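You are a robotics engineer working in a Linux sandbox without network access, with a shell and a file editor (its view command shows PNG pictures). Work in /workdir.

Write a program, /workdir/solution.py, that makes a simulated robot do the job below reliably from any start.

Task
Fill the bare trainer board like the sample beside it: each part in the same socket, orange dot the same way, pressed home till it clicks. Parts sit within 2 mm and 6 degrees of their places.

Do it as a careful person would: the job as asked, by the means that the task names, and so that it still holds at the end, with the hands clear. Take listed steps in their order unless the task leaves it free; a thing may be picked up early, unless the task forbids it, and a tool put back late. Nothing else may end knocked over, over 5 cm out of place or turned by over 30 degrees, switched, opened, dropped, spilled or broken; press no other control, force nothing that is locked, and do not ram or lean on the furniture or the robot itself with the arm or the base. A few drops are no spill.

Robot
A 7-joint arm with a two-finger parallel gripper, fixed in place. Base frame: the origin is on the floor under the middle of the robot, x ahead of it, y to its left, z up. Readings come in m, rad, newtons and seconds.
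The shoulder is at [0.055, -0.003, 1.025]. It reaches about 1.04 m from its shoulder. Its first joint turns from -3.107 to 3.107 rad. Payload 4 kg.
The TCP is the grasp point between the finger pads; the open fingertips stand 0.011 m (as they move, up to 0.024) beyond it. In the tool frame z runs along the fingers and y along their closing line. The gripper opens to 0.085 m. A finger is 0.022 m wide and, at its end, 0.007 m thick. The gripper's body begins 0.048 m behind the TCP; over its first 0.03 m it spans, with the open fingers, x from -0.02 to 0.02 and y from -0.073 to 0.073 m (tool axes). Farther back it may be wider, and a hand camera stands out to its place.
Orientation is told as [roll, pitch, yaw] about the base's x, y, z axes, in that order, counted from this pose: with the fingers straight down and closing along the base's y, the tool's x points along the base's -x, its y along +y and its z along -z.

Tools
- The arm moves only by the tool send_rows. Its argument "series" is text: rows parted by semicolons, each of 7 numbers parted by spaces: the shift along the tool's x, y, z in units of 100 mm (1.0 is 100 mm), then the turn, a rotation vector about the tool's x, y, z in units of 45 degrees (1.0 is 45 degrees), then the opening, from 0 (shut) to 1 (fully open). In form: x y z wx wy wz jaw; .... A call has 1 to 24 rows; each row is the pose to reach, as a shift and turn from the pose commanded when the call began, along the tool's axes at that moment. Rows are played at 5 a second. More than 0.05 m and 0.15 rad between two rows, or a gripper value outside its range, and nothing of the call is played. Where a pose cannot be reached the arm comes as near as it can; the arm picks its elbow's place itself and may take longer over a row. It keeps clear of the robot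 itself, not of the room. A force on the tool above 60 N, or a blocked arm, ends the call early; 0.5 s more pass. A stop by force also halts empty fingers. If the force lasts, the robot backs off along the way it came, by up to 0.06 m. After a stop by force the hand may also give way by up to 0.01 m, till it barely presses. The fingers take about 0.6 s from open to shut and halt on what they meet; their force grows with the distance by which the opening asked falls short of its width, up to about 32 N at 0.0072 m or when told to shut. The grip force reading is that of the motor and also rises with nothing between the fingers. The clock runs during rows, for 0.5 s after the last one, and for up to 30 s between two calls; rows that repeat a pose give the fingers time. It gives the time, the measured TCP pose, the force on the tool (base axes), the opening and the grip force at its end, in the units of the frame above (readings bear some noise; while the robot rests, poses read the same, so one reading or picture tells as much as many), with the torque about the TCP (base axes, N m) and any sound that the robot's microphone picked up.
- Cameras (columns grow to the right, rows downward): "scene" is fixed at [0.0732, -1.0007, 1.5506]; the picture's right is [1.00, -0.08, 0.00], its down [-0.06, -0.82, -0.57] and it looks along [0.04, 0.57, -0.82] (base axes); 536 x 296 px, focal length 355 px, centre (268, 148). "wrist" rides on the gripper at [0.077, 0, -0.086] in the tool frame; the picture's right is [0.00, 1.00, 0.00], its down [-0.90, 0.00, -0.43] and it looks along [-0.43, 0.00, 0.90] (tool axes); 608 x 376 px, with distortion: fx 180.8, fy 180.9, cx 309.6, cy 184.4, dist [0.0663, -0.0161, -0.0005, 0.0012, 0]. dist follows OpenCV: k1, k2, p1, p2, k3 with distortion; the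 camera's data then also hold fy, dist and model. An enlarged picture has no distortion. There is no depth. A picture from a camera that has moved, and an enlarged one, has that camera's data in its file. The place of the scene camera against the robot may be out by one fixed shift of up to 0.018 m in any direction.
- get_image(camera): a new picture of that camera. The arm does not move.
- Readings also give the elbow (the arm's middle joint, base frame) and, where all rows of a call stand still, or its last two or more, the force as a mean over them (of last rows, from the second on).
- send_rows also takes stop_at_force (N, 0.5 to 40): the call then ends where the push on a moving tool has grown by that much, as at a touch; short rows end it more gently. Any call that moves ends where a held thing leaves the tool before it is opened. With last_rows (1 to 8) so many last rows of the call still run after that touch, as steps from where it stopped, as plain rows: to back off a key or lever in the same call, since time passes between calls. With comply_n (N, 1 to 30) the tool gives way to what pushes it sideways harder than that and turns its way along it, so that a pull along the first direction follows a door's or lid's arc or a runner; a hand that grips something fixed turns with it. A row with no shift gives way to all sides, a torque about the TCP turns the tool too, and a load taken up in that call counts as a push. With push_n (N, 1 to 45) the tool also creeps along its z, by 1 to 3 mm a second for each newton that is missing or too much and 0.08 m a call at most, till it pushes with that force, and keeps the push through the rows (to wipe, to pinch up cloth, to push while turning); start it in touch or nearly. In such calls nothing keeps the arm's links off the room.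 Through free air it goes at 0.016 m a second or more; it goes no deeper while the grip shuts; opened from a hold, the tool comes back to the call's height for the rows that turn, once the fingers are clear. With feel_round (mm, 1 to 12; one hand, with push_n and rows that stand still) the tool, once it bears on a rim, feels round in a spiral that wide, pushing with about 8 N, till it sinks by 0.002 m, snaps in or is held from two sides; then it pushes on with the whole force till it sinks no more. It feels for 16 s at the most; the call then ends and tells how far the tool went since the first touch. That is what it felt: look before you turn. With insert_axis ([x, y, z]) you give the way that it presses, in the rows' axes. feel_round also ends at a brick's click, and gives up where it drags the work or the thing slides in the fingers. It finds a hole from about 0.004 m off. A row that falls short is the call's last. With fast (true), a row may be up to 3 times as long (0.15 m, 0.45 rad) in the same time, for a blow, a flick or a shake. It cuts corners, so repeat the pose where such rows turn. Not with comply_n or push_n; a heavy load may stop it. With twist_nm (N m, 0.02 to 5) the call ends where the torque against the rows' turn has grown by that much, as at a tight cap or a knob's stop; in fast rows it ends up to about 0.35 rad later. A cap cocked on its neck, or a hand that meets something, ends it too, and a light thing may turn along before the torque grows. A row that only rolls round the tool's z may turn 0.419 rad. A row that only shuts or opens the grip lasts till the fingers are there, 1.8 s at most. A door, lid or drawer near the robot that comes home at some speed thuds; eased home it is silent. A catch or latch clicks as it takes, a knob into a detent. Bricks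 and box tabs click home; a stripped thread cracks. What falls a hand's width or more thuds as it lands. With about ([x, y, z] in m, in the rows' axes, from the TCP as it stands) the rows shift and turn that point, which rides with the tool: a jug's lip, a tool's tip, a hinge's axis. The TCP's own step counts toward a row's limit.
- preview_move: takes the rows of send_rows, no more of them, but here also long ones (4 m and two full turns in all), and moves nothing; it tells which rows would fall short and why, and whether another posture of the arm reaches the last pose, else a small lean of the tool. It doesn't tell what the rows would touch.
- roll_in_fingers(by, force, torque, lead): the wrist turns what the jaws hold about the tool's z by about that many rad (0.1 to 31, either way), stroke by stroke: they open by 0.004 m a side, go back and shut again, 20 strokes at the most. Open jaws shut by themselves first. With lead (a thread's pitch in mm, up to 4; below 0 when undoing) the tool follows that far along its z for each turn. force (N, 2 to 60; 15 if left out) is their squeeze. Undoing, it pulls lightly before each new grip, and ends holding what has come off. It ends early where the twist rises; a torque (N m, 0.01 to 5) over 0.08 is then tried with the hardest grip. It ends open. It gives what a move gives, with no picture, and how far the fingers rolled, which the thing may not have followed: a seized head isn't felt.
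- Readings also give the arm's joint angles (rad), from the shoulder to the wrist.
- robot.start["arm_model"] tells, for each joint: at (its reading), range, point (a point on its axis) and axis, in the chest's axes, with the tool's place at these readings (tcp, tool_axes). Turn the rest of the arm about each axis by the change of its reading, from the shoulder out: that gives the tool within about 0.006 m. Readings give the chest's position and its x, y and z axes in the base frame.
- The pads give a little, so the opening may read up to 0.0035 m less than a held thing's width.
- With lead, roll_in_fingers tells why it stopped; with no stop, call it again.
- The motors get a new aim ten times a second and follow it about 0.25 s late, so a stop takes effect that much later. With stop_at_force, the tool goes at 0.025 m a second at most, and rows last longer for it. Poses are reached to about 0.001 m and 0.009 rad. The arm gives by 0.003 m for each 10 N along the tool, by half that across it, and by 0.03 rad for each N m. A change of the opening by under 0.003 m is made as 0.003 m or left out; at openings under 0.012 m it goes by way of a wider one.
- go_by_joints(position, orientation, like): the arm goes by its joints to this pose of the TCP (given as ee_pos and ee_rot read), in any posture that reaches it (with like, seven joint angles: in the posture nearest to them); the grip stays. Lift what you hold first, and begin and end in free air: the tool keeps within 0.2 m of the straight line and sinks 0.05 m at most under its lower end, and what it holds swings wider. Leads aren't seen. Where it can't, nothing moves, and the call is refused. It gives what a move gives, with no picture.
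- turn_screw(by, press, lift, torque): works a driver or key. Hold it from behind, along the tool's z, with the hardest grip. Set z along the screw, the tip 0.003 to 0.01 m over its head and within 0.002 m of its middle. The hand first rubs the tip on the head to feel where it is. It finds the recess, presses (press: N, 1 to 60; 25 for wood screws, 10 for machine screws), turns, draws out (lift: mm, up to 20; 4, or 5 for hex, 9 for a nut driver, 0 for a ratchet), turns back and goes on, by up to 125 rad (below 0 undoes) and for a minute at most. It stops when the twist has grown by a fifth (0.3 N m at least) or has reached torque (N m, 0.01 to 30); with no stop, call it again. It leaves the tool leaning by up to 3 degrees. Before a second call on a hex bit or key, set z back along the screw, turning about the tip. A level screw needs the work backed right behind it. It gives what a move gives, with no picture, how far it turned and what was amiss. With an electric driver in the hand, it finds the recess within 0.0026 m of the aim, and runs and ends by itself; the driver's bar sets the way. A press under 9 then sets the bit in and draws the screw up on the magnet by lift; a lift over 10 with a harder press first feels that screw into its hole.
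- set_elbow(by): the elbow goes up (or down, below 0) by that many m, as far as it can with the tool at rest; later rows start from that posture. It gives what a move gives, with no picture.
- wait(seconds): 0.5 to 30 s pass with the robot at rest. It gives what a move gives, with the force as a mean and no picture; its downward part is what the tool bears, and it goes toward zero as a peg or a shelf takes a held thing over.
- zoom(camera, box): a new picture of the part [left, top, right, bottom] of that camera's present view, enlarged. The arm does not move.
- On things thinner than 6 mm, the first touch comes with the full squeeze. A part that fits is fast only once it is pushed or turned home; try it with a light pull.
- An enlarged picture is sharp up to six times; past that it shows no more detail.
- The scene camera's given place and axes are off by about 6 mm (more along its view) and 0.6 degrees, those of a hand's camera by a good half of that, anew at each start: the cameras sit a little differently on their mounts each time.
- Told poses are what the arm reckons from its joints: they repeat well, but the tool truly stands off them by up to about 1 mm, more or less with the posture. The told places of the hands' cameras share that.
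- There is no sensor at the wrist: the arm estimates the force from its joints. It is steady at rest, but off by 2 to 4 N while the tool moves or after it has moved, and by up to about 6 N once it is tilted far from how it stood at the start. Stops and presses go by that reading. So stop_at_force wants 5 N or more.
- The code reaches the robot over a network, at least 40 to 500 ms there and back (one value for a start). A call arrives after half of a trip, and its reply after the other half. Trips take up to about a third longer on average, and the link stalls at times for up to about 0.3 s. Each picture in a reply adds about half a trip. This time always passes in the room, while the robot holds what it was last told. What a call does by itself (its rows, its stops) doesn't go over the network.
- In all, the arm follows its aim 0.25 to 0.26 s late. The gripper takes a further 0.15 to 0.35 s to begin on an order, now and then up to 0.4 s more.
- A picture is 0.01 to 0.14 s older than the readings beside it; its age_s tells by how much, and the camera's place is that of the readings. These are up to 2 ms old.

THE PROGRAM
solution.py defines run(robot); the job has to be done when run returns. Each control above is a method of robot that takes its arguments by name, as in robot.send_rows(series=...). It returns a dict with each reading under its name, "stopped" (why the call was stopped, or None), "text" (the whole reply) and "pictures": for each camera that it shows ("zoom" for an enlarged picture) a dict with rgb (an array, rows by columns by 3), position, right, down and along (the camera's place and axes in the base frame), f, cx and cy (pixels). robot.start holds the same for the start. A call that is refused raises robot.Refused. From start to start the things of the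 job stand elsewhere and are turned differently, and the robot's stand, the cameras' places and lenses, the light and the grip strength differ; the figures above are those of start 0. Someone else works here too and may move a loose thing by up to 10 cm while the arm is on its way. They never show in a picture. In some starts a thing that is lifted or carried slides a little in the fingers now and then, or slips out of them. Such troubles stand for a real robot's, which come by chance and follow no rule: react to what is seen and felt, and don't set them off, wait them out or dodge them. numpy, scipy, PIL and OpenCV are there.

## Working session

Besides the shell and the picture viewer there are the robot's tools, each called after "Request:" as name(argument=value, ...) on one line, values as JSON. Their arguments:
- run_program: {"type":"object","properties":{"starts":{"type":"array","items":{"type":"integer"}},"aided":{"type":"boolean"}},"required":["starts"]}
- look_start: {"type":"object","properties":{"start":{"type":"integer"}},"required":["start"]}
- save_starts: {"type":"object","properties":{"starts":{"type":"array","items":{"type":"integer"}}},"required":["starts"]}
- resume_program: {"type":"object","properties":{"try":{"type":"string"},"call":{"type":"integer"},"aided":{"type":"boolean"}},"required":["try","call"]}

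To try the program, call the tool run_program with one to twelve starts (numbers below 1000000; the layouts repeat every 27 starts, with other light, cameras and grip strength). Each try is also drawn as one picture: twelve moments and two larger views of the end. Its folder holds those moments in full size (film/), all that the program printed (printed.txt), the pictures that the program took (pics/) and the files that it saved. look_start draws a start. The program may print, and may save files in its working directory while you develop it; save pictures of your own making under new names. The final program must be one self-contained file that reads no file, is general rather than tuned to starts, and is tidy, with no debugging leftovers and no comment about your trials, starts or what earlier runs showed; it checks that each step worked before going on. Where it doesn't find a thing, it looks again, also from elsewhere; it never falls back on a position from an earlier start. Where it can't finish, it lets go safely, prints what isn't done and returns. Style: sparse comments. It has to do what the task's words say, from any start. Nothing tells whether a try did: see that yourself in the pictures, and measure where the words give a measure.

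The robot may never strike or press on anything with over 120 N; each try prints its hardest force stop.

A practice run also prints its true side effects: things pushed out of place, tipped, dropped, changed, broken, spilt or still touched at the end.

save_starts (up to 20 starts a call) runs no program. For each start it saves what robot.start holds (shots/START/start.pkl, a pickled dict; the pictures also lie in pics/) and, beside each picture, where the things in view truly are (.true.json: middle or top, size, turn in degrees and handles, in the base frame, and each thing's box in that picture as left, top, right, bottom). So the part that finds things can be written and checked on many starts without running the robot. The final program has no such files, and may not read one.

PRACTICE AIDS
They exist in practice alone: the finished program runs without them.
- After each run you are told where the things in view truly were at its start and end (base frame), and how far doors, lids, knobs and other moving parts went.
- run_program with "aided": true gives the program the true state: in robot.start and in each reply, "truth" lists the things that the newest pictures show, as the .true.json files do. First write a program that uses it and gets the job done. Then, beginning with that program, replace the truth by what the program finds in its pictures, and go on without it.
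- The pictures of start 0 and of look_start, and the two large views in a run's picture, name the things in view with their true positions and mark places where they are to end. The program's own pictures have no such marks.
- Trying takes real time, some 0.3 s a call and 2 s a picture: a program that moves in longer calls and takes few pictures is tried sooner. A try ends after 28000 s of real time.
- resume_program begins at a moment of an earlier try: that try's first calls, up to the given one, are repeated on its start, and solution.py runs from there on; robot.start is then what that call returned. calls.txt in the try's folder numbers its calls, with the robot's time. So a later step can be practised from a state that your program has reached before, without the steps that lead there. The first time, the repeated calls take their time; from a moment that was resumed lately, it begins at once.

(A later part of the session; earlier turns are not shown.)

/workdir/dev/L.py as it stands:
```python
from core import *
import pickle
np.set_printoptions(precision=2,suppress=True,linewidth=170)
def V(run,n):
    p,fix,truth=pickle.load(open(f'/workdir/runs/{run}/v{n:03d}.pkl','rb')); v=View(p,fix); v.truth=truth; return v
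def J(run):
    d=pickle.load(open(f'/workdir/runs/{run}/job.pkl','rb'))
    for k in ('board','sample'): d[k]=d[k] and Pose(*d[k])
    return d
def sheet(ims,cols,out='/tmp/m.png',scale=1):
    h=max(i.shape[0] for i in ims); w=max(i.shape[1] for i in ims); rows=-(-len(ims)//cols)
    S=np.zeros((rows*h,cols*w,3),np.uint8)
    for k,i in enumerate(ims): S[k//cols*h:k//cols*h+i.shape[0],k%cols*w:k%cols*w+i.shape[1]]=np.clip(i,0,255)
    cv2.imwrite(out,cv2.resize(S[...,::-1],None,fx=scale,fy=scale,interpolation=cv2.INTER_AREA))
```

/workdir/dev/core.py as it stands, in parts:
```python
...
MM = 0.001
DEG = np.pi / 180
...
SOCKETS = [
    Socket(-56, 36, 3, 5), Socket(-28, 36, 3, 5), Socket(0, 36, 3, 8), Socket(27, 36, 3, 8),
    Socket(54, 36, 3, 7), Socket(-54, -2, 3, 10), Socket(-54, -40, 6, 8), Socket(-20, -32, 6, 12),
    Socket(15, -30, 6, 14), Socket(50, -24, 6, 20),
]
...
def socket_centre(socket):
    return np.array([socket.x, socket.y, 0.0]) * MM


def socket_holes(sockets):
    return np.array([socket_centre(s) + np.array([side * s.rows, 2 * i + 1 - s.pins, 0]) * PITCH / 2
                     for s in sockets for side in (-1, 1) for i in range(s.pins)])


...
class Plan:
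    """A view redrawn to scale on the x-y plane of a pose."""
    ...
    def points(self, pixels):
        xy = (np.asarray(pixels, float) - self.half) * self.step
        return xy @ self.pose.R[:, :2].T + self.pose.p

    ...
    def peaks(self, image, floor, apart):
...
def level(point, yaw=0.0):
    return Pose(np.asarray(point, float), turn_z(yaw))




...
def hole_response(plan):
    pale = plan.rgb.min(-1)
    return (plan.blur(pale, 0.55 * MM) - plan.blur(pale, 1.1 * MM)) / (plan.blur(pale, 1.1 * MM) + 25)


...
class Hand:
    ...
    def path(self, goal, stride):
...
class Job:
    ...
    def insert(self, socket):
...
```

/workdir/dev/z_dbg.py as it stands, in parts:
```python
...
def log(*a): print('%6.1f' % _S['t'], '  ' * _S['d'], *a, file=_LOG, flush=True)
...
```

Request:
run_program(starts=[1,2,3,4,6,7,8,9], aided=true)

```text
start 1: the program ran to its end; ended at 406 s after 341 calls; force stops 0; side effects: none; picture: runs/012_start1/film.png
truly, at the start (base frame, m): white ceramic chip middle [0.16, -0.709, 0.766], turned 133.0 degrees; purple boot chip middle [0.155, -0.606, 0.766], turned 153.0 degrees; black carrier chip middle [0.227, -0.587, 0.766], turned -159.0 degrees; battery module middle [0.196, -0.511, 0.767], turned 95.0 degrees; lamp bar middle [0.347, -0.575, 0.767], turned -166.0 degrees; clock oscillator middle [0.35, -0.517, 0.767], turned -122.0 degrees; switch block middle [0.288, -0.501, 0.767], turned 3.0 degrees; tape relay middle [0.229, -0.736, 0.767], turned -161.0 degrees; digit display middle [0.135, -0.448, 0.767], turned 14.0 degrees; digit display middle [0.23, -0.494, 0.767], turned -179.0 degrees; finished sample board middle [-0.134, -0.565, 0.776], turned 176.0 degrees; bare trainer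 board middle [0.04, -0.535, 0.771], turned 180.0 degrees; flux brush middle [0.04, -0.669, 0.766], turned -180.0 degrees; dead logic chip middle [-0.07, -0.695, 0.768], turned 175.0 degrees; dead logic chip middle [-0.09, -0.697, 0.768], turned -179.0 degrees; scrap tray middle [-0.09, -0.695, 0.77], turned 180.0 degrees
truly, at the end (base frame, m): white ceramic chip middle [0.092, -0.559, 0.784], turned 180.0 degrees; purple boot chip middle [0.057, -0.565, 0.784], turned 179.0 degrees; black carrier chip middle [0.022, -0.567, 0.784], turned 180.0 degrees; battery module middle [-0.012, -0.575, 0.785], turned -180.0 degrees; lamp bar middle [-0.012, -0.537, 0.785], turned 180.0 degrees; clock oscillator middle [0.096, -0.499, 0.785], turned 180.0 degrees; switch block middle [0.069, -0.499, 0.785], turned 180.0 degrees; tape relay middle [0.042, -0.499, 0.785], turned 180.0 degrees; digit display middle [-0.014, -0.499, 0.785], turned 180.0 degrees; digit display middle [0.014, -0.499, 0.785], turned -180.0 degrees; bare trainer board middle [0.04, -0.535, 0.771], turned -180.0 degrees; flux brush middle [0.04, -0.669, 0.766], turned -180.0 degrees; finished sample board middle [-0.134, -0.565, 0.776], turned 176.0 degrees; dead logic chip middle [-0.07, -0.695, 0.768], turned 175.0 degrees; dead logic chip middle [-0.09, -0.697, 0.768], turned -179.0 degrees; scrap tray middle [-0.09, -0.695, 0.77], turned 180.0 degrees
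left []

start 2: the program ran to its end; ended at 398 s after 337 calls; force stops 0; side effects: none; picture: runs/012_start2/film.png
truly, at the start (base frame, m): white ceramic chip middle [0.118, -0.44, 0.766], turned -76.0 degrees; purple boot chip middle [0.422, -0.495, 0.766], turned -85.0 degrees; black carrier chip middle [0.354, -0.532, 0.766], turned -108.0 degrees; battery module middle [0.33, -0.693, 0.767], turned -8.0 degrees; lamp bar middle [0.231, -0.599, 0.767], turned 165.0 degrees; clock oscillator middle [0.223, -0.746, 0.767], turned -123.0 degrees; switch block middle [0.21, -0.425, 0.767], turned -99.0 degrees; tape relay middle [0.336, -0.625, 0.767], turned 98.0 degrees; digit display middle [0.069, -0.625, 0.767], turned -77.0 degrees; digit display middle [0.375, -0.573, 0.767], turned -77.0 degrees; bare trainer board middle [0.09, -0.535, 0.771], turned 180.0 degrees; flux brush middle [0.09, -0.669, 0.766], turned -180.0 degrees; finished sample board middle [-0.083, -0.542, 0.776], turned -177.0 degrees; debug probe middle [0.396, -0.678, 0.764], turned 180.0 degrees; dead logic chip middle [-0.02, -0.695, 0.768], turned 175.0 degrees; dead logic chip middle [-0.04, -0.697, 0.768], turned -179.0 degrees
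truly, at the end (base frame, m): white ceramic chip middle [0.142, -0.56, 0.785], turned -180.0 degrees; purple boot chip middle [0.107, -0.565, 0.784], turned -180.0 degrees; black carrier chip middle [0.072, -0.567, 0.784], turned 180.0 degrees; battery module middle [0.038, -0.575, 0.785], turned 180.0 degrees; lamp bar middle [0.038, -0.537, 0.785], turned 180.0 degrees; clock oscillator middle [0.146, -0.499, 0.785], turned 180.0 degrees; switch block middle [0.119, -0.499, 0.785], turned -180.0 degrees; tape relay middle [0.092, -0.499, 0.785], turned 180.0 degrees; digit display middle [0.036, -0.499, 0.785], turned 180.0 degrees; digit display middle [0.064, -0.499, 0.785], turned 180.0 degrees; bare trainer board middle [0.09, -0.535, 0.771], turned 180.0 degrees; flux brush middle [0.09, -0.669, 0.766], turned -180.0 degrees; finished sample board middle [-0.083, -0.542, 0.776], turned -177.0 degrees; dead logic chip middle [-0.02, -0.695, 0.768], turned 175.0 degrees; dead logic chip middle [-0.04, -0.697, 0.768], turned -179.0 degrees; scrap tray middle [-0.04, -0.695, 0.77], turned 180.0 degrees
truly, parts that move: supply output key slides from 0 (shut) to 2 (open) mm: -0 at the start, -0 to -0 on the way, -0 at the end
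left []

start 3: the program ran to its end; ended at 486 s after 327 calls; force stops 0; side effects: none; picture: runs/012_start3/film.png
truly, at the start (base frame, m): white ceramic chip middle [0.219, -0.47, 0.766], turned -81.0 degrees; purple boot chip middle [0.211, -0.397, 0.766], turned 91.0 degrees; black carrier chip middle [0.153, -0.431, 0.766], turned 54.0 degrees; battery module middle [0.059, -0.579, 0.767], turned -113.0 degrees; lamp bar middle [0.111, -0.577, 0.767], turned -120.0 degrees; clock oscillator middle [0.163, -0.694, 0.767], turned 104.0 degrees; switch block middle [0.16, -0.385, 0.767], turned -43.0 degrees; tape relay middle [0.169, -0.566, 0.767], turned -24.0 degrees; digit display middle [0.179, -0.649, 0.767], turned -140.0 degrees; digit display middle [0.15, -0.475, 0.767], turned -61.0 degrees; finished sample board middle [-0.137, -0.499, 0.776], turned 177.0 degrees; bare trainer board middle [0.04, -0.485, 0.771], turned 180.0 degrees; dead logic chip middle [-0.11, -0.649, 0.768], turned -173.0 degrees; dead logic chip middle [-0.09, -0.647, 0.768], turned -179.0 degrees; scrap tray middle [-0.09, -0.645, 0.77], turned 180.0 degrees; dead logic chip middle [-0.07, -0.645, 0.768], turned 175.0 degrees
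truly, at the end (base frame, m): white ceramic chip middle [0.092, -0.509, 0.784], turned 180.0 degrees; purple boot chip middle [0.057, -0.515, 0.784], turned 180.0 degrees; black carrier chip middle [0.022, -0.517, 0.784], turned 180.0 degrees; battery module middle [-0.012, -0.525, 0.785], turned 180.0 degrees; lamp bar middle [-0.012, -0.487, 0.785], turned 180.0 degrees; clock oscillator middle [0.096, -0.449, 0.785], turned 180.0 degrees; switch block middle [0.069, -0.449, 0.785], turned -180.0 degrees; tape relay middle [0.042, -0.449, 0.785], turned 180.0 degrees; digit display middle [-0.014, -0.449, 0.785], turned -180.0 degrees; digit display middle [0.014, -0.449, 0.785], turned 180.0 degrees; bare trainer board middle [0.04, -0.485, 0.771], turned -180.0 degrees; flux brush middle [0.04, -0.619, 0.766], turned -180.0 degrees; dead logic chip middle [-0.07, -0.645, 0.768], turned 175.0 degrees; finished sample board middle [-0.137, -0.499, 0.776], turned 177.0 degrees; dead logic chip middle [-0.09, -0.647, 0.768], turned -179.0 degrees; scrap tray middle [-0.09, -0.645, 0.77], turned 180.0 degrees
left []

start 4: the program ran to its end; ended at 549 s after 313 calls; force stops 0; side effects: none; picture: runs/012_start4/film.png
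truly, at the start (base frame, m): white ceramic chip middle [0.125, -0.517, 0.766], turned 157.0 degrees; purple boot chip middle [0.118, -0.601, 0.766], turned 103.0 degrees; black carrier chip middle [0.175, -0.597, 0.766], turned -95.0 degrees; battery module middle [0.198, -0.525, 0.767], turned 148.0 degrees; lamp bar middle [0.125, -0.667, 0.767], turned -13.0 degrees; clock oscillator middle [0.117, -0.452, 0.767], turned -30.0 degrees; switch block middle [0.262, -0.58, 0.767], turned -162.0 degrees; tape relay middle [0.218, -0.601, 0.767], turned -1.0 degrees; digit display middle [0.225, -0.647, 0.767], turned 41.0 degrees; digit display middle [0.308, -0.503, 0.767], turned -49.0 degrees; bare trainer board middle [-0.01, -0.535, 0.771], turned 180.0 degrees; finished sample board middle [-0.199, -0.518, 0.776], turned 177.0 degrees; flux brush middle [-0.01, -0.669, 0.766], turned 180.0 degrees; dead logic chip middle [-0.12, -0.695, 0.768], turned 175.0 degrees; dead logic chip middle [-0.14, -0.697, 0.768], turned -179.0 degrees; scrap tray middle [-0.14, -0.695, 0.77], turned 180.0 degrees
truly, at the end (base frame, m): white ceramic chip middle [0.042, -0.559, 0.784], turned -180.0 degrees; purple boot chip middle [0.007, -0.565, 0.784], turned -180.0 degrees; black carrier chip middle [-0.028, -0.567, 0.784], turned -180.0 degrees; battery module middle [-0.062, -0.575, 0.785], turned -180.0 degrees; lamp bar middle [-0.062, -0.537, 0.785], turned -180.0 degrees; clock oscillator middle [0.046, -0.499, 0.785], turned -179.0 degrees; switch block middle [0.019, -0.499, 0.785], turned -180.0 degrees; tape relay middle [-0.008, -0.499, 0.785], turned 180.0 degrees; digit display middle [-0.064, -0.499, 0.785], turned -180.0 degrees; digit display middle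 [-0.036, -0.499, 0.785], turned -180.0 degrees; bare trainer board middle [-0.01, -0.535, 0.771], turned -180.0 degrees; flux brush middle [-0.01, -0.669, 0.766], turned 180.0 degrees; finished sample board middle [-0.199, -0.518, 0.776], turned 177.0 degrees; dead logic chip middle [-0.12, -0.695, 0.768], turned 175.0 degrees; scrap tray middle [-0.14, -0.695, 0.77], turned 180.0 degrees; debug probe middle [0.296, -0.678, 0.764], turned 180.0 degrees
Trying again: the oscillator has moved
left []

start 6: the program ran to its end; ended at 375 s after 305 calls; force stops 0; side effects: none; picture: runs/012_start6/film.png
truly, at the start (base frame, m): white ceramic chip middle [0.234, -0.608, 0.766], turned 112.0 degrees; purple boot chip middle [0.238, -0.712, 0.766], turned -156.0 degrees; black carrier chip middle [0.14, -0.439, 0.766], turned 97.0 degrees; battery module middle [0.096, -0.622, 0.767], turned -11.0 degrees; lamp bar middle [0.191, -0.539, 0.767], turned -55.0 degrees; clock oscillator middle [0.336, -0.53, 0.767], turned 42.0 degrees; switch block middle [0.277, -0.439, 0.767], turned 78.0 degrees; tape relay middle [0.291, -0.615, 0.767], turned -101.0 degrees; digit display middle [0.152, -0.605, 0.767], turned -38.0 degrees; digit display middle [0.205, -0.481, 0.767], turned 75.0 degrees; bare trainer board middle [0.04, -0.535, 0.771], turned 180.0 degrees; flux brush middle [0.04, -0.669, 0.766], turned 180.0 degrees; debug probe middle [0.346, -0.678, 0.764], turned 180.0 degrees; finished sample board middle [-0.132, -0.519, 0.776], turned 180.0 degrees
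truly, at the end (base frame, m): white ceramic chip middle [0.092, -0.559, 0.784], turned -180.0 degrees; purple boot chip middle [0.057, -0.565, 0.784], turned -179.0 degrees; black carrier chip middle [0.022, -0.567, 0.784], turned -180.0 degrees; battery module middle [-0.012, -0.575, 0.785], turned -180.0 degrees; lamp bar middle [-0.012, -0.537, 0.785], turned -180.0 degrees; clock oscillator middle [0.096, -0.499, 0.785], turned -179.0 degrees; switch block middle [0.069, -0.499, 0.785], turned -180.0 degrees; tape relay middle [0.042, -0.499, 0.785], turned -180.0 degrees; digit display middle [0.014, -0.499, 0.785], turned 179.0 degrees; digit display middle [-0.014, -0.499, 0.785], turned -179.0 degrees; bare trainer board middle [0.04, -0.535, 0.771], turned -180.0 degrees; finished sample board middle [-0.132, -0.519, 0.776], turned 180.0 degrees; flux brush middle [0.04, -0.669, 0.766], turned 180.0 degrees; dead logic chip middle [-0.07, -0.695, 0.768], turned 175.0 degrees; dead logic chip middle [-0.09, -0.697, 0.768], turned -179.0 degrees; scrap tray middle [-0.09, -0.695, 0.77], turned 180.0 degrees
left []

start 7: the program ran to its end; ended at 502 s after 312 calls; force stops 0; side effects: none; picture: runs/012_start7/film.png
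truly, at the start (base frame, m): white ceramic chip middle [0.272, -0.679, 0.766], turned -48.0 degrees; purple boot chip middle [0.184, -0.621, 0.766], turned 10.0 degrees; black carrier chip middle [0.345, -0.601, 0.766], turned -49.0 degrees; battery module middle [0.242, -0.564, 0.767], turned -150.0 degrees; lamp bar middle [0.157, -0.685, 0.767], turned -145.0 degrees; clock oscillator middle [0.269, -0.612, 0.767], turned 55.0 degrees; switch block middle [0.208, -0.518, 0.767], turned -66.0 degrees; tape relay middle [0.386, -0.532, 0.767], turned 47.0 degrees; digit display middle [0.203, -0.713, 0.767], turned -96.0 degrees; digit display middle [0.283, -0.556, 0.767], turned -70.0 degrees
truly, at the end (base frame, m): white ceramic chip middle [0.092, -0.609, 0.784], turned 180.0 degrees; purple boot chip middle [0.057, -0.615, 0.784], turned 180.0 degrees; black carrier chip middle [0.022, -0.617, 0.784], turned 180.0 degrees; battery module middle [-0.012, -0.625, 0.785], turned -180.0 degrees; lamp bar middle [-0.012, -0.587, 0.785], turned 180.0 degrees; clock oscillator middle [0.096, -0.549, 0.785], turned 180.0 degrees; switch block middle [0.069, -0.549, 0.785], turned 180.0 degrees; tape relay middle [0.042, -0.549, 0.785], turned -180.0 degrees; digit display middle [0.014, -0.549, 0.785], turned 180.0 degrees; digit display middle [-0.014, -0.549, 0.785], turned 180.0 degrees; bare trainer board middle [0.04, -0.585, 0.771], turned 180.0 degrees; finished sample board middle [-0.137, -0.59, 0.776], turned -171.0 degrees; flux brush middle [0.04, -0.719, 0.766], turned 180.0 degrees; dead logic chip middle [-0.07, -0.745, 0.768], turned 175.0 degrees; dead logic chip middle [-0.09, -0.747, 0.768], turned -179.0 degrees; scrap tray middle [-0.09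, -0.745, 0.77], turned 180.0 degrees
left []

start 8: the program ran to its end; ended at 411 s after 320 calls; force stops 0; side effects: none; picture: runs/012_start8/film.png
truly, at the start (base frame, m): white ceramic chip middle [0.187, -0.453, 0.766], turned -144.0 degrees; purple boot chip middle [0.298, -0.627, 0.766], turned -61.0 degrees; black carrier chip middle [0.3, -0.51, 0.766], turned 138.0 degrees; battery module middle [0.094, -0.643, 0.767], turned -141.0 degrees; lamp bar middle [0.095, -0.704, 0.767], turned 140.0 degrees; clock oscillator middle [0.15, -0.59, 0.767], turned 83.0 degrees; switch block middle [0.154, -0.686, 0.767], turned 168.0 degrees; tape relay middle [0.006, -0.443, 0.767], turned -34.0 degrees; digit display middle [0.101, -0.504, 0.767], turned -152.0 degrees; digit display middle [0.136, -0.626, 0.767], turned 37.0 degrees; debug probe middle [0.296, -0.678, 0.764], turned 180.0 degrees; bare trainer board middle [-0.01, -0.535, 0.771], turned 180.0 degrees
truly, at the end (base frame, m): white ceramic chip middle [0.042, -0.559, 0.784], turned -180.0 degrees; purple boot chip middle [0.007, -0.565, 0.784], turned -180.0 degrees; black carrier chip middle [-0.028, -0.567, 0.784], turned 180.0 degrees; battery module middle [-0.062, -0.575, 0.785], turned 180.0 degrees; lamp bar middle [-0.062, -0.537, 0.785], turned -180.0 degrees; clock oscillator middle [0.046, -0.499, 0.785], turned -180.0 degrees; switch block middle [0.019, -0.499, 0.785], turned -180.0 degrees; tape relay middle [-0.008, -0.499, 0.785], turned 180.0 degrees; digit display middle [-0.064, -0.499, 0.785], turned 180.0 degrees; digit display middle [-0.036, -0.499, 0.785], turned 180.0 degrees; bare trainer board middle [-0.01, -0.535, 0.771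], turned -180.0 degrees; flux brush middle [-0.01, -0.669, 0.766], turned 180.0 degrees; finished sample board middle [-0.191, -0.533, 0.776], turned 172.0 degrees; dead logic chip middle [-0.12, -0.695, 0.768], turned 175.0 degrees; dead logic chip middle [-0.14, -0.697, 0.768], turned -179.0 degrees; scrap tray middle [-0.14, -0.695, 0.77], turned 180.0 degrees
Trying again: the arm was stopped: stopped in row 11: the held thing left the tool; the commanded pose is now the measured one
left []

start 9: the program ran to its end; ended at 619 s after 451 calls; force stops 0; side effects: none; picture: runs/012_start9/film.png
truly, at the start (base frame, m): white ceramic chip middle [0.288, -0.692, 0.766], turned 102.0 degrees; purple boot chip middle [0.274, -0.509, 0.766], turned 138.0 degrees; black carrier chip middle [0.21, -0.669, 0.766], turned 81.0 degrees; battery module middle [0.267, -0.572, 0.767], turned -47.0 degrees; lamp bar middle [0.399, -0.555, 0.767], turned 60.0 degrees; clock oscillator middle [0.354, -0.468, 0.767], turned 31.0 degrees; switch block middle [0.284, -0.623, 0.767], turned 55.0 degrees; tape relay middle [0.216, -0.596, 0.767], turned -10.0 degrees; digit display middle [0.358, -0.571, 0.767], turned -140.0 degrees; digit display middle [0.378, -0.515, 0.767], turned -54.0 degrees; bare trainer board middle [0.09, -0.535, 0.771], turned 180.0 degrees; finished sample board middle [-0.1, -0.52, 0.776], turned -180.0 degrees; flux brush middle [0.09, -0.669, 0.766], turned -180.0 degrees; dead logic chip middle [-0.02, -0.695, 0.768], turned 175.0 degrees; dead logic chip middle [-0.04, -0.697, 0.768], turned -179.0 degrees; scrap tray middle [-0.04, -0.695, 0.77], turned 180.0 degrees
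truly, at the end (base frame, m): white ceramic chip middle [0.142, -0.559, 0.784], turned 180.0 degrees; purple boot chip middle [0.107, -0.564, 0.784], turned 180.0 degrees; black carrier chip middle [0.072, -0.567, 0.784], turned 180.0 degrees; battery module middle [0.038, -0.574, 0.785], turned -180.0 degrees; lamp bar middle [0.038, -0.536, 0.785], turned 180.0 degrees; clock oscillator middle [0.146, -0.499, 0.785], turned 180.0 degrees; switch block middle [0.119, -0.499, 0.785], turned 180.0 degrees; tape relay middle [0.092, -0.499, 0.785], turned -180.0 degrees; digit display middle [0.036, -0.498, 0.785], turned -180.0 degrees; digit display middle [0.064, -0.499, 0.785], turned 180.0 degrees; bare trainer board middle [0.09, -0.535, 0.771], turned 180.0 degrees; flux brush middle [0.09, -0.669, 0.766], turned -180.0 degrees; dead logic chip middle [-0.02, -0.695, 0.768], turned 175.0 degrees; scrap tray middle [-0.04, -0.695, 0.77], turned 180.0 degrees; finished sample board middle [-0.1, -0.52, 0.776], turned -180.0 degrees; red power plug middle [0.305, -0.78, 0.764], turned -180.0 degrees
Trying again: the black chip does not enter its socket
Trying again: the switch block has moved
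Trying again: the purple chip does not enter its socket
Trying again: the battery module does not enter its socket
Trying again: the socket of the purple chip is not clear
left []
```

```bash
cd /workdir; for s in 1 2 3 4 6 7 8 9; do echo $s $(tail -1 runs/012_start$s/log.txt) top:$(grep -c "> press_top" runs/012_start$s/log.txt) unseated:$(grep -c "is_seated False" runs/012_start$s/log.txt) setdown:$(grep -c "> set_down" runs/012_start$s/log.txt) short:$(grep -c SHORT runs/012_start$s/log.txt) snaps $(grep snap runs/012_start$s/log.txt | sed -E 's/.*, ([0-9.-]+)\].*/\1/' | tr '\n' ' '); done; grep -h "< follow" runs/012_start*/log.txt | awk '{print $4*1000}' | sort -n | tail -22 | tr '\n' ' '; echo; awk '/> insert 9/{f=1} f{print} /is_seated (True|False)/{if(f)exit}' runs/012_start2/log.txt | grep -v "> follow" | cut -c1-150; echo; grep -B8 -A12 "left the tool" runs/012_start8/log.txt | grep -v "> follow"| cut -c1-170
```

```text
1 406.3 END real 749 s, cpu 58, calls 341 clicks 10 top:0 unseated:0 setdown:0 short:0 snaps 20.7 17.7 17.5 22.3 18.5 21.8 18.2 19.7 18.3 21.5
2 398.4 END real 763 s, cpu 56, calls 337 clicks 10 top:0 unseated:0 setdown:0 short:0 snaps 21.8 26.6 19.6 19.8 19.5 19.7 17.2 21.2 23.9 21.8
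3 485.8 END real 833 s, cpu 58, calls 327 clicks 10 top:0 unseated:0 setdown:0 short:0 snaps 22.5 21.7 20.1 18.6 19.2 24.5 20.8 18.6 18.0 22.1
4 548.4 END real 843 s, cpu 41, calls 313 clicks 10 top:0 unseated:0 setdown:0 short:0 snaps 18.3 19.4 22.1 17.9 17.7 19.5 22.7 21.9 20.7 20.8
6 375.4 END real 679 s, cpu 43, calls 305 clicks 10 top:0 unseated:0 setdown:0 short:0 snaps 20.5 22.7 19.0 19.8 19.3 22.3 19.5 21.5 17.7 20.5
7 502.0 END real 834 s, cpu 46, calls 312 clicks 10 top:0 unseated:0 setdown:0 short:0 snaps 19.9 19.6 18.2 13.2 20.3 17.9 18.3 20.3 18.1 17.0
8 410.5 END real 759 s, cpu 46, calls 320 clicks 10 top:0 unseated:0 setdown:0 short:0 snaps 19.7 24.3 23.0 18.4 18.5 18.3 20.6 20.6 20.1 19.5
9 619.4 END real 1017 s, cpu 65, calls 451 clicks 10 top:1 unseated:0 setdown:4 short:0 snaps 19.3 18.4 19.8 18.1 19.3 18.4 19.0 -1.4 22.1 15.5
0.5968 0.6034 0.6065 0.61 0.6167 0.62 0.6231 0.6335 0.6456 0.6519 0.6911 0.7342 0.7437 0.8314 0.8762 0.9101 0.944 1.017 1.045 1.212 1.345 1.51 
 113.2  > insert 9 call 95
 117.2    > check_socket 9 call 96
 117.2      V23 1 tool P([ 158.1 -558.7  823.2] y-0.0 t0.1) white cera in tool [-1.   0.6 18.2] yaw 0 tilt 0
 117.2    < check_socket P([  92.1 -535.3  781.5] y-0.0 t0.0)
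 117.2      V24 2 tool P([ 158.  -558.6  823.6] y0.0 t0.1) white cera in tool [-0.1  0.6 17.6] yaw -0 tilt 0
 117.2    < follow 2.215e-05
 120.2      V25 2 tool P([ 141.9 -558.7  809.8] y0.0 t0.1) white cera in tool [-0.2 -0.3 17.8] yaw -0 tilt 0
 120.2    < follow 3.446e-05
 122.8    F [-0.1, 2.4, 4.4] [ 141.1 -559.3  803.1] 0.0512 38.6
 122.8    > press P([ 141.3 -558.9  802.5] y-0.0 t0.0) 30 call 105
 124.6      F [-0.7, 6.7, 15.8] [ 141.1 -559.2  802.8] 0.0512 38.9
 126.0      F [-0.9, 7.9, 19.1] [ 141.1 -559.2  802.8] 0.0512 39.0
 127.4      F [-1.1, 9.5, 23.9] [ 141.1 -559.3  802.8] 0.0512 38.9
 128.8      ** send_rows 109 snap None [-1.2, 9.3, 26.6] 0.0512
 128.8      F [-1.2, 9.3, 26.6] [ 141.4 -559.5  802.5] 0.0512 39.2
 130.3      ** send_rows 110 pop None [-1.3, -0.4, 1.7] 0.0512
 130.3    < press True
 133.1    > is_seated 9 call 112
 133.1      V26 1 tool P([ 141.7 -558.9  833.3] y0.0 t0.4) 
 133.1    < is_seated True

 104.7    < scan [relay@P([   6.5 -442.7  772.4] y145.5 t0.0)]
 104.7  < locate [relay@P([   6.5 -442.7  772.4] y145.5 t0.0), arr(14621, 3)]
 104.7  > pick relay@P([   6.5 -442.7  772.4] y145.5 t0.0) G(c0.0 q1 open22.0 s2 heldP([ 0.  0. 15.] y90.0 t0.0)) call 77
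 111.9    V20 1 tool P([   7.2 -442.4  809.4] y-124.4 t0.4) 
 116.9      V21 1 tool P([   5.6 -442.9  787.3] y-124.4 t0.3) tape relay in tool [ 0.1  0.5 20.3] yaw -90 tilt 0
 116.9    < follow 0.000944
 118.5  > insert 2 call 85
 121.0    ** send_rows 86 None stopped in row 11: the held thing left the tool; the commanded pose is now the measured one [0.1, 0.4, 0.0] 0.0
 121.0  ! insert Trouble('the arm was stopped: stopped in row 11: the held thing left the tool; the commanded pose is now the measured one')
 121.0  > locate lamp @P([  94.6 -703.4  772.4] y-39.5 t0.0) call 86
 125.3    V22 1 tool P([  93.  -655.9  846.1] y92.9 t0.1) 
 125.3    > scan V22 [  94.6 -703.4  772.4] 0.135 call 89
 125.3    < scan [lamp @P([  95.3 -703.9  772.4] y-39.8 t0.0), switc@P([ 153.8 -685.9  772.4] y-12.8 t0.0)]
 125.3  < locate [lamp @P([  95.3 -703.9  772.4] y-39.8 t0.0), arr(2341, 3)]
 125.3  > pick lamp @P([  95.3 -703.9  772.4] y-39.8 t0.0) G(c0.0 q1 open22.0 s5 heldP([ 0.  0. 15.] y90.0 t0.0)) call 89
 130.1    V23 1 tool P([  94.7 -704.   809.1] y50.1 t0.1) 
 135.2      V24 1 tool P([  95.2 -703.8  788.1] y50.6 t0.1) lamp bar in tool [ 0.3  0.  21.1] yaw -91 tilt 0
 135.2    < follow 0.0004829
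 136.7  > insert 5 call 97
 139.2    > check_socket 5 call 98
```

```bash
cd /workdir; grep -E "in tool|< follow|! |> pick|> insert|> set_down|snap| F " runs/012_start9/log.txt | awk '/> pick/{buf=""} {buf=buf"\n"$0} /! insert/{print buf}' | sed -E 's/tool P\(\[ *[-0-9.]+ +[-0-9.]+ +/z/; s/ +/ /g' | cut -c1-140
```

```text
 77.7 > pick black@P([ 210.4 -670.1 771.3] y-99.8 t0.0) G(c0.0 q1 open28.0 s7 heldP([ 0. 0. 16.3] y90.0 t0.0)) call 53
 89.2 V14 1 z788. ] y-9.6 t0.0) black carr in tool [ 0. -0.3 22. ] yaw -90 tilt 0
 89.2 < follow 0.0005561
 90.6 > insert 7 call 61
 94.5 V15 1 z828.2] y90.3 t0.2) black carr in tool [-0.2 0.3 24.2] yaw -90 tilt 1
 94.5 V16 1 z828.2] y90.2 t0.2) black carr in tool [-0.2 0.4 24.2] yaw -90 tilt 1
 94.5 < follow 0.001345
 97.6 V17 1 z814. ] y90.2 t0.2) black carr in tool [-0.4 0.2 24. ] yaw -90 tilt 1
 97.6 < follow 1.349e-05
 100.3 F [-1.6, 0.8, 8.0] [ 72.5 -566.3 809.8] 0.0177 28.0
 101.3 V18 1 z814. ] y90.2 t0.3) black carr in tool [-0.6 0. 25. ] yaw -90 tilt 0
 101.3 < follow 2.285e-06
 104.0 F [-2.0, -0.6, 6.3] [ 72.3 -566.6 809.8] 0.0177 27.6
 105.2 V19 1 z812.5] y90.2 t0.2) black carr in tool [-0.6 0.8 24.5] yaw -90 tilt 1
 105.2 < follow 1.014e-05
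 107.9 F [-1.0, 1.3, 6.9] [ 72.4 -566.8 809.8] 0.0177 28.0
 107.9 ! insert Trouble('the black chip does not enter its socket')

 203.3 > pick purpl@P([ 273.9 -509.5 771.3] y-41.0 t0.0) G(c0.0 q1 open28.0 s8 heldP([ 0. 0. 16.3] y90.0 t0.0)) call 142
 213.2 V39 2 z787.7] y49.2 t0.4) purple boo in tool [-0. 0.6 21.7] yaw -89 tilt 1
 213.2 < follow 0.0003944
 214.9 > insert 8 call 152
 217.9 V40 1 z827.5] y90.0 t0.4) purple boo in tool [-1. -0.1 23.5] yaw -90 tilt 0
 217.9 V41 2 z827.6] y90.0 t0.4) purple boo in tool [-1. -0.1 22.6] yaw -90 tilt 0
 217.9 < follow 0.0009101
 222.2 V42 2 z812.9] y90.4 t0.2) purple boo in tool [-0.2 0.9 22.9] yaw -90 tilt 0
 222.2 < follow 4.337e-07
 226.2 V43 2 z814.2] y90.0 t0.2) purple boo in tool [-0.2 -0.1 23.2] yaw -90 tilt 0
 226.2 < follow 2.399e-06
 230.1 V44 2 z812.8] y90.5 t0.3) purple boo in tool [-1.1 0.3 22.8] yaw -90 tilt 0
 230.1 < follow 1.558e-06
 233.0 F [0.4, 2.0, 4.7] [ 107. -565.2 808.4] 0.0177 27.8
 233.0 ! insert Trouble('the purple chip does not enter its socket')

 324.4 > pick batte@P([ 267.6 -572.6 772.8] y133.2 t0.0) G(c0.0 q1 open28.0 s6 heldP([ 0. 0. 14.8] y90.0 t0.0)) call 237
 336.6 V63 1 z787.7] y-137.0 t0.1) battery mo in tool [ 0.6 -0.5 20.7] yaw -90 tilt 0
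 336.6 < follow 0.0003205
 338.1 > insert 6 call 245
 342.9 V64 1 z828. ] y90.4 t0.3) battery mo in tool [ 0.1 -0.1 23. ] yaw -90 tilt 0
 342.9 V65 1 z827.8] y90.5 t0.3) battery mo in tool [ 0.1 0.1 22.8] yaw -90 tilt 0
 342.9 < follow 0.00151
 346.4 V66 1 z813.3] y90.0 t0.3) battery mo in tool [ 0.3 0.4 23.3] yaw -90 tilt 0
 346.4 < follow 1.166e-05
 349.1 F [-2.0, -1.1, 5.8] [ 38.6 -574. 809.3] 0.0177 27.2
 350.1 V67 1 z813.1] y90.0 t0.2) battery mo in tool [ 0.5 -0.1 23.1] yaw -90 tilt 0
 350.1 < follow 3.428e-06
 352.8 F [-2.8, 1.7, 6.3] [ 38.4 -574.4 809.2] 0.0177 27.8
 353.8 V68 1 z813.1] y90.0 t0.2) battery mo in tool [ 0.1 0.4 23.1] yaw -90 tilt 0
 353.8 < follow 1.57e-06
 356.6 F [-0.1, 2.6, 5.5] [ 38.2 -574.2 809.1] 0.0177 27.6
 356.6 ! insert Trouble('the battery module does not enter its socket')

 403.8 > pick purpl@P([ 212.7 -541.9 771.3] y21.0 t0.0) G(c1.0 q0 open45.8 s8 heldP([ 0. 0. 14.9] y0.0 t0.0)) call 295
 413.7 V79 1 z785.8] y21.1 t0.3) purple boo in tool [-0.9 0.1 19.8] yaw -0 tilt 1
 413.7 < follow 0.001212
 415.2 > insert 8 call 303
 416.8 V80 1 z825.9] y0.3 t0.4) purple boo in tool [-0.7 -0.2 19.9] yaw -0 tilt 1
 416.8 ! insert Trouble('the socket of the purple chip is not clear')
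```

```bash
cd /workdir; grep -h -c "pop" runs/011_start*/log.txt runs/012_start*/log.txt | tr '\n' ' '; echo; grep -B26 -A12 "> press_top" runs/012_start9/log.txt | grep -v "> follow" | sed -E 's/ +/ /g' | cut -c1-140; grep -E "relay" runs/012_start8/log.txt | sed -E 's/ +/ /g' | cut -c1-150 | sed -n 5,14p; grep -B6 -A9 "has moved" runs/012_start4/log.txt | sed -E 's/ +/ /g' | cut -c1-150; cd dev; python3 - <<'E'
from L import *
ims=[V('012_start9',80).pictures[0]['rgb'],V('012_start9',66).pictures[0]['rgb'],V('012_start9',63).pictures[0]['rgb'],V('012_start2',26).pictures[0]['rgb']]
sheet(ims,2)
E
```

```text
0 0 0 1 0 0 0 0 0 0 
 499.7 < scan [purpl@P([ 262.3 -563.8 771.3] y61.3 t0.0)]
 499.7 < locate [purpl@P([ 262.3 -563.8 771.3] y61.3 t0.0), []]
 499.7 > pick purpl@P([ 262.3 -563.8 771.3] y61.3 t0.0) G(c1.0 q2 open45.8 s8 heldP([ 0. 0. 14.9] y-180.0 t0.0)) call 363
 506.0 V97 1 tool P([ 262.2 -563.2 808.4] y-118.6 t0.2) 
 511.0 V98 1 tool P([ 262.4 -563.7 785.8] y-118.5 t0.2) purple boo in tool [ 0.4 -0.7 19.8] yaw 180 tilt 0
 511.0 < follow 4.586e-05
 512.4 > insert 8 call 371
 515.0 > check_socket 8 call 372
 515.0 V99 1 tool P([ 90. -565. 827.] y-179.9 t0.2) purple boo in tool [ 0.1 0.1 20. ] yaw 180 tilt 0
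 515.0 < check_socket P([ 92.7 -534.8 781.5] y0.2 t0.0)
 515.0 V100 1 tool P([ 90.1 -565.1 827.2] y-179.8 t0.2) purple boo in tool [-0. -0.1 20.2] yaw 180 tilt 0
 515.0 < follow 1.387e-05
 517.9 V101 1 tool P([ 107.5 -565.2 810.9] y-179.8 t0.2) purple boo in tool [-0.5 -0.2 19.9] yaw 180 tilt 0
 517.9 < follow 9.616e-07
 520.6 > press P([ 107.7 -564.8 804.5] y-179.8 t0.0) 30 call 379
 522.4 F [-3.4, 2.8, 10.7] [ 106.9 -564.9 804.9] 0.0363 27.9
 523.9 F [-2.7, 3.8, 15.9] [ 106.9 -564.7 804.3] 0.0363 28.0
 525.3 F [-2.1, 6.1, 19.0] [ 106.9 -564.8 804.2] 0.0363 27.6
 526.8 F [-3.1, 6.2, 24.8] [ 107. -564.8 804.2] 0.0363 28.2
 528.2 F [-3.2, 7.8, 29.5] [ 107. -564.8 804.2] 0.0363 27.8
 529.6 F [-4.1, 9.8, 35.1] [ 107. -564.8 804.2] 0.0363 28.0
 531.4 < press False
 533.3 ** send_rows 387 snap None [-0.9, 0.4, -1.4] 0.0432
 534.3 > press_top 8 call 388
 541.8 > press P([ 107.7 -565.5 814. ] y90.2 t0.0) 40 call 391
 543.6 F [-1.1, 3.3, 13.4] [ 107. -565.2 813.4] 0.0 18.1
 545.1 F [-1.3, 5.1, 18.1] [ 107.1 -565.2 813.3] 0.0 17.9
 546.5 F [-1.7, 6.9, 23.0] [ 107.1 -565.3 813.3] 0.0 17.8
 547.9 F [-2.0, 8.8, 28.0] [ 107.1 -565.3 813.3] 0.0 18.6
 549.3 F [-2.3, 10.5, 32.7] [ 107.1 -565.4 813.2] 0.0 18.1
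 550.8 F [-2.7, 12.3, 37.8] [ 107.1 -565.4 813.2] 0.0 18.1
 552.2 F [-2.9, 14.2, 42.5] [ 107.1 -565.4 813.2] 0.0 17.9
 554.2 < press False
 555.3 < press_top False
 555.3 > is_seated 8 call 400
 555.3 V102 1 tool P([ 107.7 -565.5 844.3] y90.2 t0.4) 
 104.7 > pick relay@P([ 6.5 -442.7 772.4] y145.5 t0.0) G(c0.0 q1 open22.0 s2 heldP([ 0. 0. 15.] y90.0 t0.0)) call 77
 116.9 V21 1 tool P([ 5.6 -442.9 787.3] y-124.4 t0.3) tape relay in tool [ 0.1 0.5 20.3] yaw -90 tilt 0
 380.9 > locate relay@P([ -0.9 -459. 812.4] y77.5 t0.5) call 295
 382.9 < scan [relay@P([ 0.9 -455.6 772.4] y89.2 t0.0)]
 382.9 < locate [relay@P([ 0.9 -455.6 772.4] y89.2 t0.0), arr(20548, 3)]
 382.9 > pick relay@P([ 0.9 -455.6 772.4] y89.2 t0.0) G(c2.3 q0 open30.8 s2 heldP([ 4. 0. 14.7] y0.0 t0.0)) call 297
 390.6 V80 1 tool P([ 1.5 -452.4 786.9] y89.3 t0.2) tape relay in tool [ 3.5 -0.5 19.9] yaw -0 tilt 0
 395.8 V81 1 tool P([ 6.8 -498.5 826.8] y0.1 t0.1) tape relay in tool [ 2.8 -0.5 20.8] yaw -0 tilt 1
 395.8 V82 1 tool P([ 6.7 -498.5 826.9] y0.1 t0.1) tape relay in tool [ 2.7 -0.5 19.9] yaw -0 tilt 1
 398.4 V83 1 tool P([ -4.7 -498.1 812.4] y0.1 t0.1) tape relay in tool [ 3.3 -0.9 20.4] yaw -0 tilt 1
 445.0 V68 1 tool P([ 111.5 -404.3 845.9] y97.1 t0.4) 
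 445.0 > scan V68 [ 117.3 -451.8 772.6] 0.135 call 258
 445.0 < scan [oscil@P([ 117.5 -452. 772.6] y149.5 t0.0)]
 445.0 < locate [oscil@P([ 117.5 -452. 772.6] y149.5 t0.0), arr(3132, 3)]
 445.0 > pick oscil@P([ 117.5 -452. 772.6] y149.5 t0.0) G(c0.0 q1 open23.0 s4 heldP([ 0. 0. 15.] y90.0 t0.0)) call 258
 452.9 V69 1 tool P([ 117.8 -451.2 809.9] y-120.6 t0.5) 
 452.9 ! pick Trouble('the oscillator has moved')
 452.9 > locate relay@P([ 218.4 -601. 772.6] y179.5 t0.0) call 261
 460.3 V70 1 tool P([ 207. -555.3 845.7] y104.8 t0.2) 
 460.3 > scan V70 [ 218.4 -601. 772.6] 0.135 call 264
 460.3 < scan [relay@P([ 218.4 -600.9 772.6] y179.2 t0.0)]
 460.3 < locate [relay@P([ 218.4 -600.9 772.6] y179.2 t0.0), []]
 460.3 > pick relay@P([ 218.4 -600.9 772.6] y179.2 t0.0) G(c0.0 q1 open22.0 s2 heldP([ 0. 0. 15.] y90.0 t0.0)) call 264
 469.6 V71 1 tool P([ 218.3 -600.4 809.9] y-90.7 t0.2) 
 476.2 > follow 0.7726 call 271
 476.2 V72 1 tool P([ 218.8 -601.4 787.6] y-90.7 t0.2) tape relay in tool [ 0.4 -0.7 20.6] yaw -90 tilt 0
```

View /tmp/m.png

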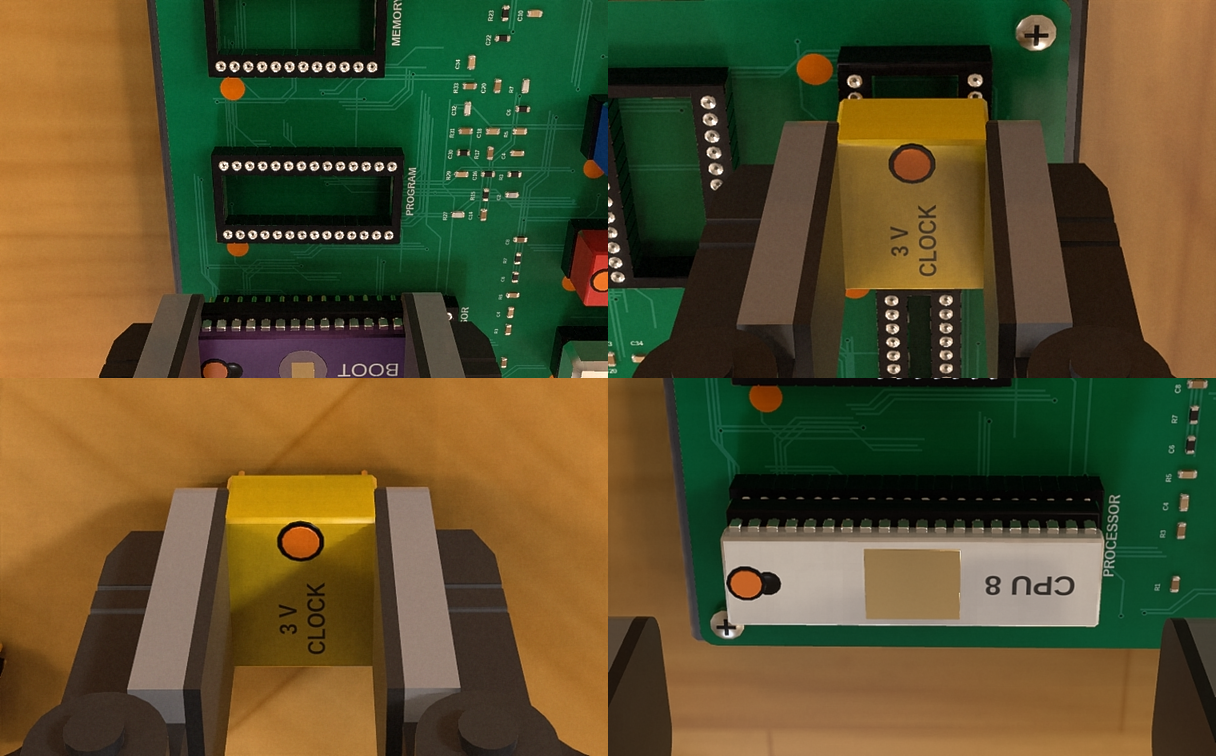

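```bash
cd /workdir/dev; cat > t8.py <<'E'
from L import *
import re,glob
for r in sorted(glob.glob('../runs/012_*')):
  r=r.split('/')[-1]; j=J(r); b=j['board']; txt=open(f'../runs/{r}/log.txt').read(); out=[]
  for k,n in re.findall(r'check_socket (\d).*\n.*V(\d+)',txt):
    k=int(k); v=V(r,int(n))
    holes=socket_holes([SOCKETS[k]]); plan=Plan(v,b@level(socket_centre(SOCKETS[k])),(0.03,0.06),0.125*MM)
    spots=plan.points(plan.peaks(hole_response(plan),0.06,0.8*MM)); d,i=cKDTree(spots).query(b(holes))
    m=np.median(spots[i]-b(holes),axis=0); d2,_=cKDTree(spots).query(b(holes)+m)
    out.append('%d:%.1f,%.1f %d%%'%(round(v.tool.yaw/DEG)%360,m[0]*1e3,m[1]*1e3,100*(d2<.5*MM).mean()))
  print(r[-2:],' | '.join(out))
E
python3 t8.py; python3 - <<'E'
import sys; sys.path.insert(0,'/workdir/dev')
from L import *
sheet([V('012_start4',69).pictures[0]['rgb'],V('012_start4',68).pictures[0]['rgb']],2)
E
```

```text
t1 270:-0.4,0.2 100% | 90:0.3,0.2 100% | 90:0.2,0.1 100% | 90:0.0,-0.3 100% | 90:-0.2,0.3 100% | 89:0.4,-0.1 100% | 90:-0.0,0.1 100% | 90:-0.1,-0.1 100% | 90:0.2,0.1 100% | 90:0.1,-0.2 100%
t2 90:0.2,0.3 100% | 0:-0.0,0.4 100% | 90:0.1,0.1 100% | 90:-0.1,0.4 100% | 90:-0.0,0.0 100% | 90:-0.0,0.1 100% | 90:-0.0,-0.1 100% | 0:0.0,0.1 100% | 0:0.1,0.0 100% | 90:0.4,-0.1 100%
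t3 90:0.0,-0.2 100% | 90:-0.3,-0.2 100% | 90:-0.3,-0.2 100% | 90:-0.2,0.1 100% | 90:-0.1,0.1 100% | 90:-0.1,-0.0 100% | 90:-0.3,-0.4 100% | 90:-0.2,-0.3 100% | 0:-0.3,-0.2 100% | 90:-0.1,-0.3 100%
t4 90:-0.1,0.1 100% | 90:-0.2,0.3 100% | 90:-0.0,0.1 100% | 90:0.0,0.1 100% | 90:-0.0,0.1 100% | 90:-0.2,0.1 100% | 90:-0.3,0.1 100% | 270:0.3,0.4 100% | 90:-0.3,-0.0 100% | 0:0.2,0.1 100%
t6 90:-0.3,-0.0 100% | 90:-0.7,0.1 100% | 90:0.0,-0.6 100% | 90:-0.4,-0.2 100% | 90:-0.1,-0.6 100% | 90:-0.4,-0.3 100% | 90:-0.3,-0.5 100% | 91:0.0,-0.5 100% | 90:-0.3,-0.4 100% | 0:-0.2,-0.2 100%
t7 90:-0.4,-0.0 100% | 90:-0.3,-0.3 100% | 90:-0.3,-0.0 100% | 90:-0.0,0.0 100% | 90:-0.2,-0.0 100% | 90:-0.3,-0.0 100% | 90:-0.2,-0.1 100% | 90:-0.3,-0.3 100% | 0:-0.4,0.0 100% | 0:-0.3,-0.2 100%
t8 90:0.3,-0.3 100% | 90:0.1,-0.4 100% | 90:0.2,-0.6 100% | 90:-0.1,-0.5 100% | 90:0.0,-0.1 100% | 90:-0.0,-0.3 100% | 90:-0.4,-0.4 100% | 270:0.1,0.4 100% | 90:-0.5,-0.5 100% | 0:-0.3,-0.4 100%
t9 90:-0.2,-0.0 100% | 90:0.1,0.2 100% | 90:0.2,0.2 100% | 90:-0.2,0.1 100% | 271:-0.0,0.8 100% | 270:-0.0,0.7 100% | 90:-0.2,0.6 100% | 90:-0.1,0.8 100% | 0:-0.8,1.0 100% | 1:-0.6,0.8 100% | 0:0.0,0.9 100% | 180:0.0,0.7 100% | 0:-0.8,0.8 100% | 180:0.2,0.3 100%
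```

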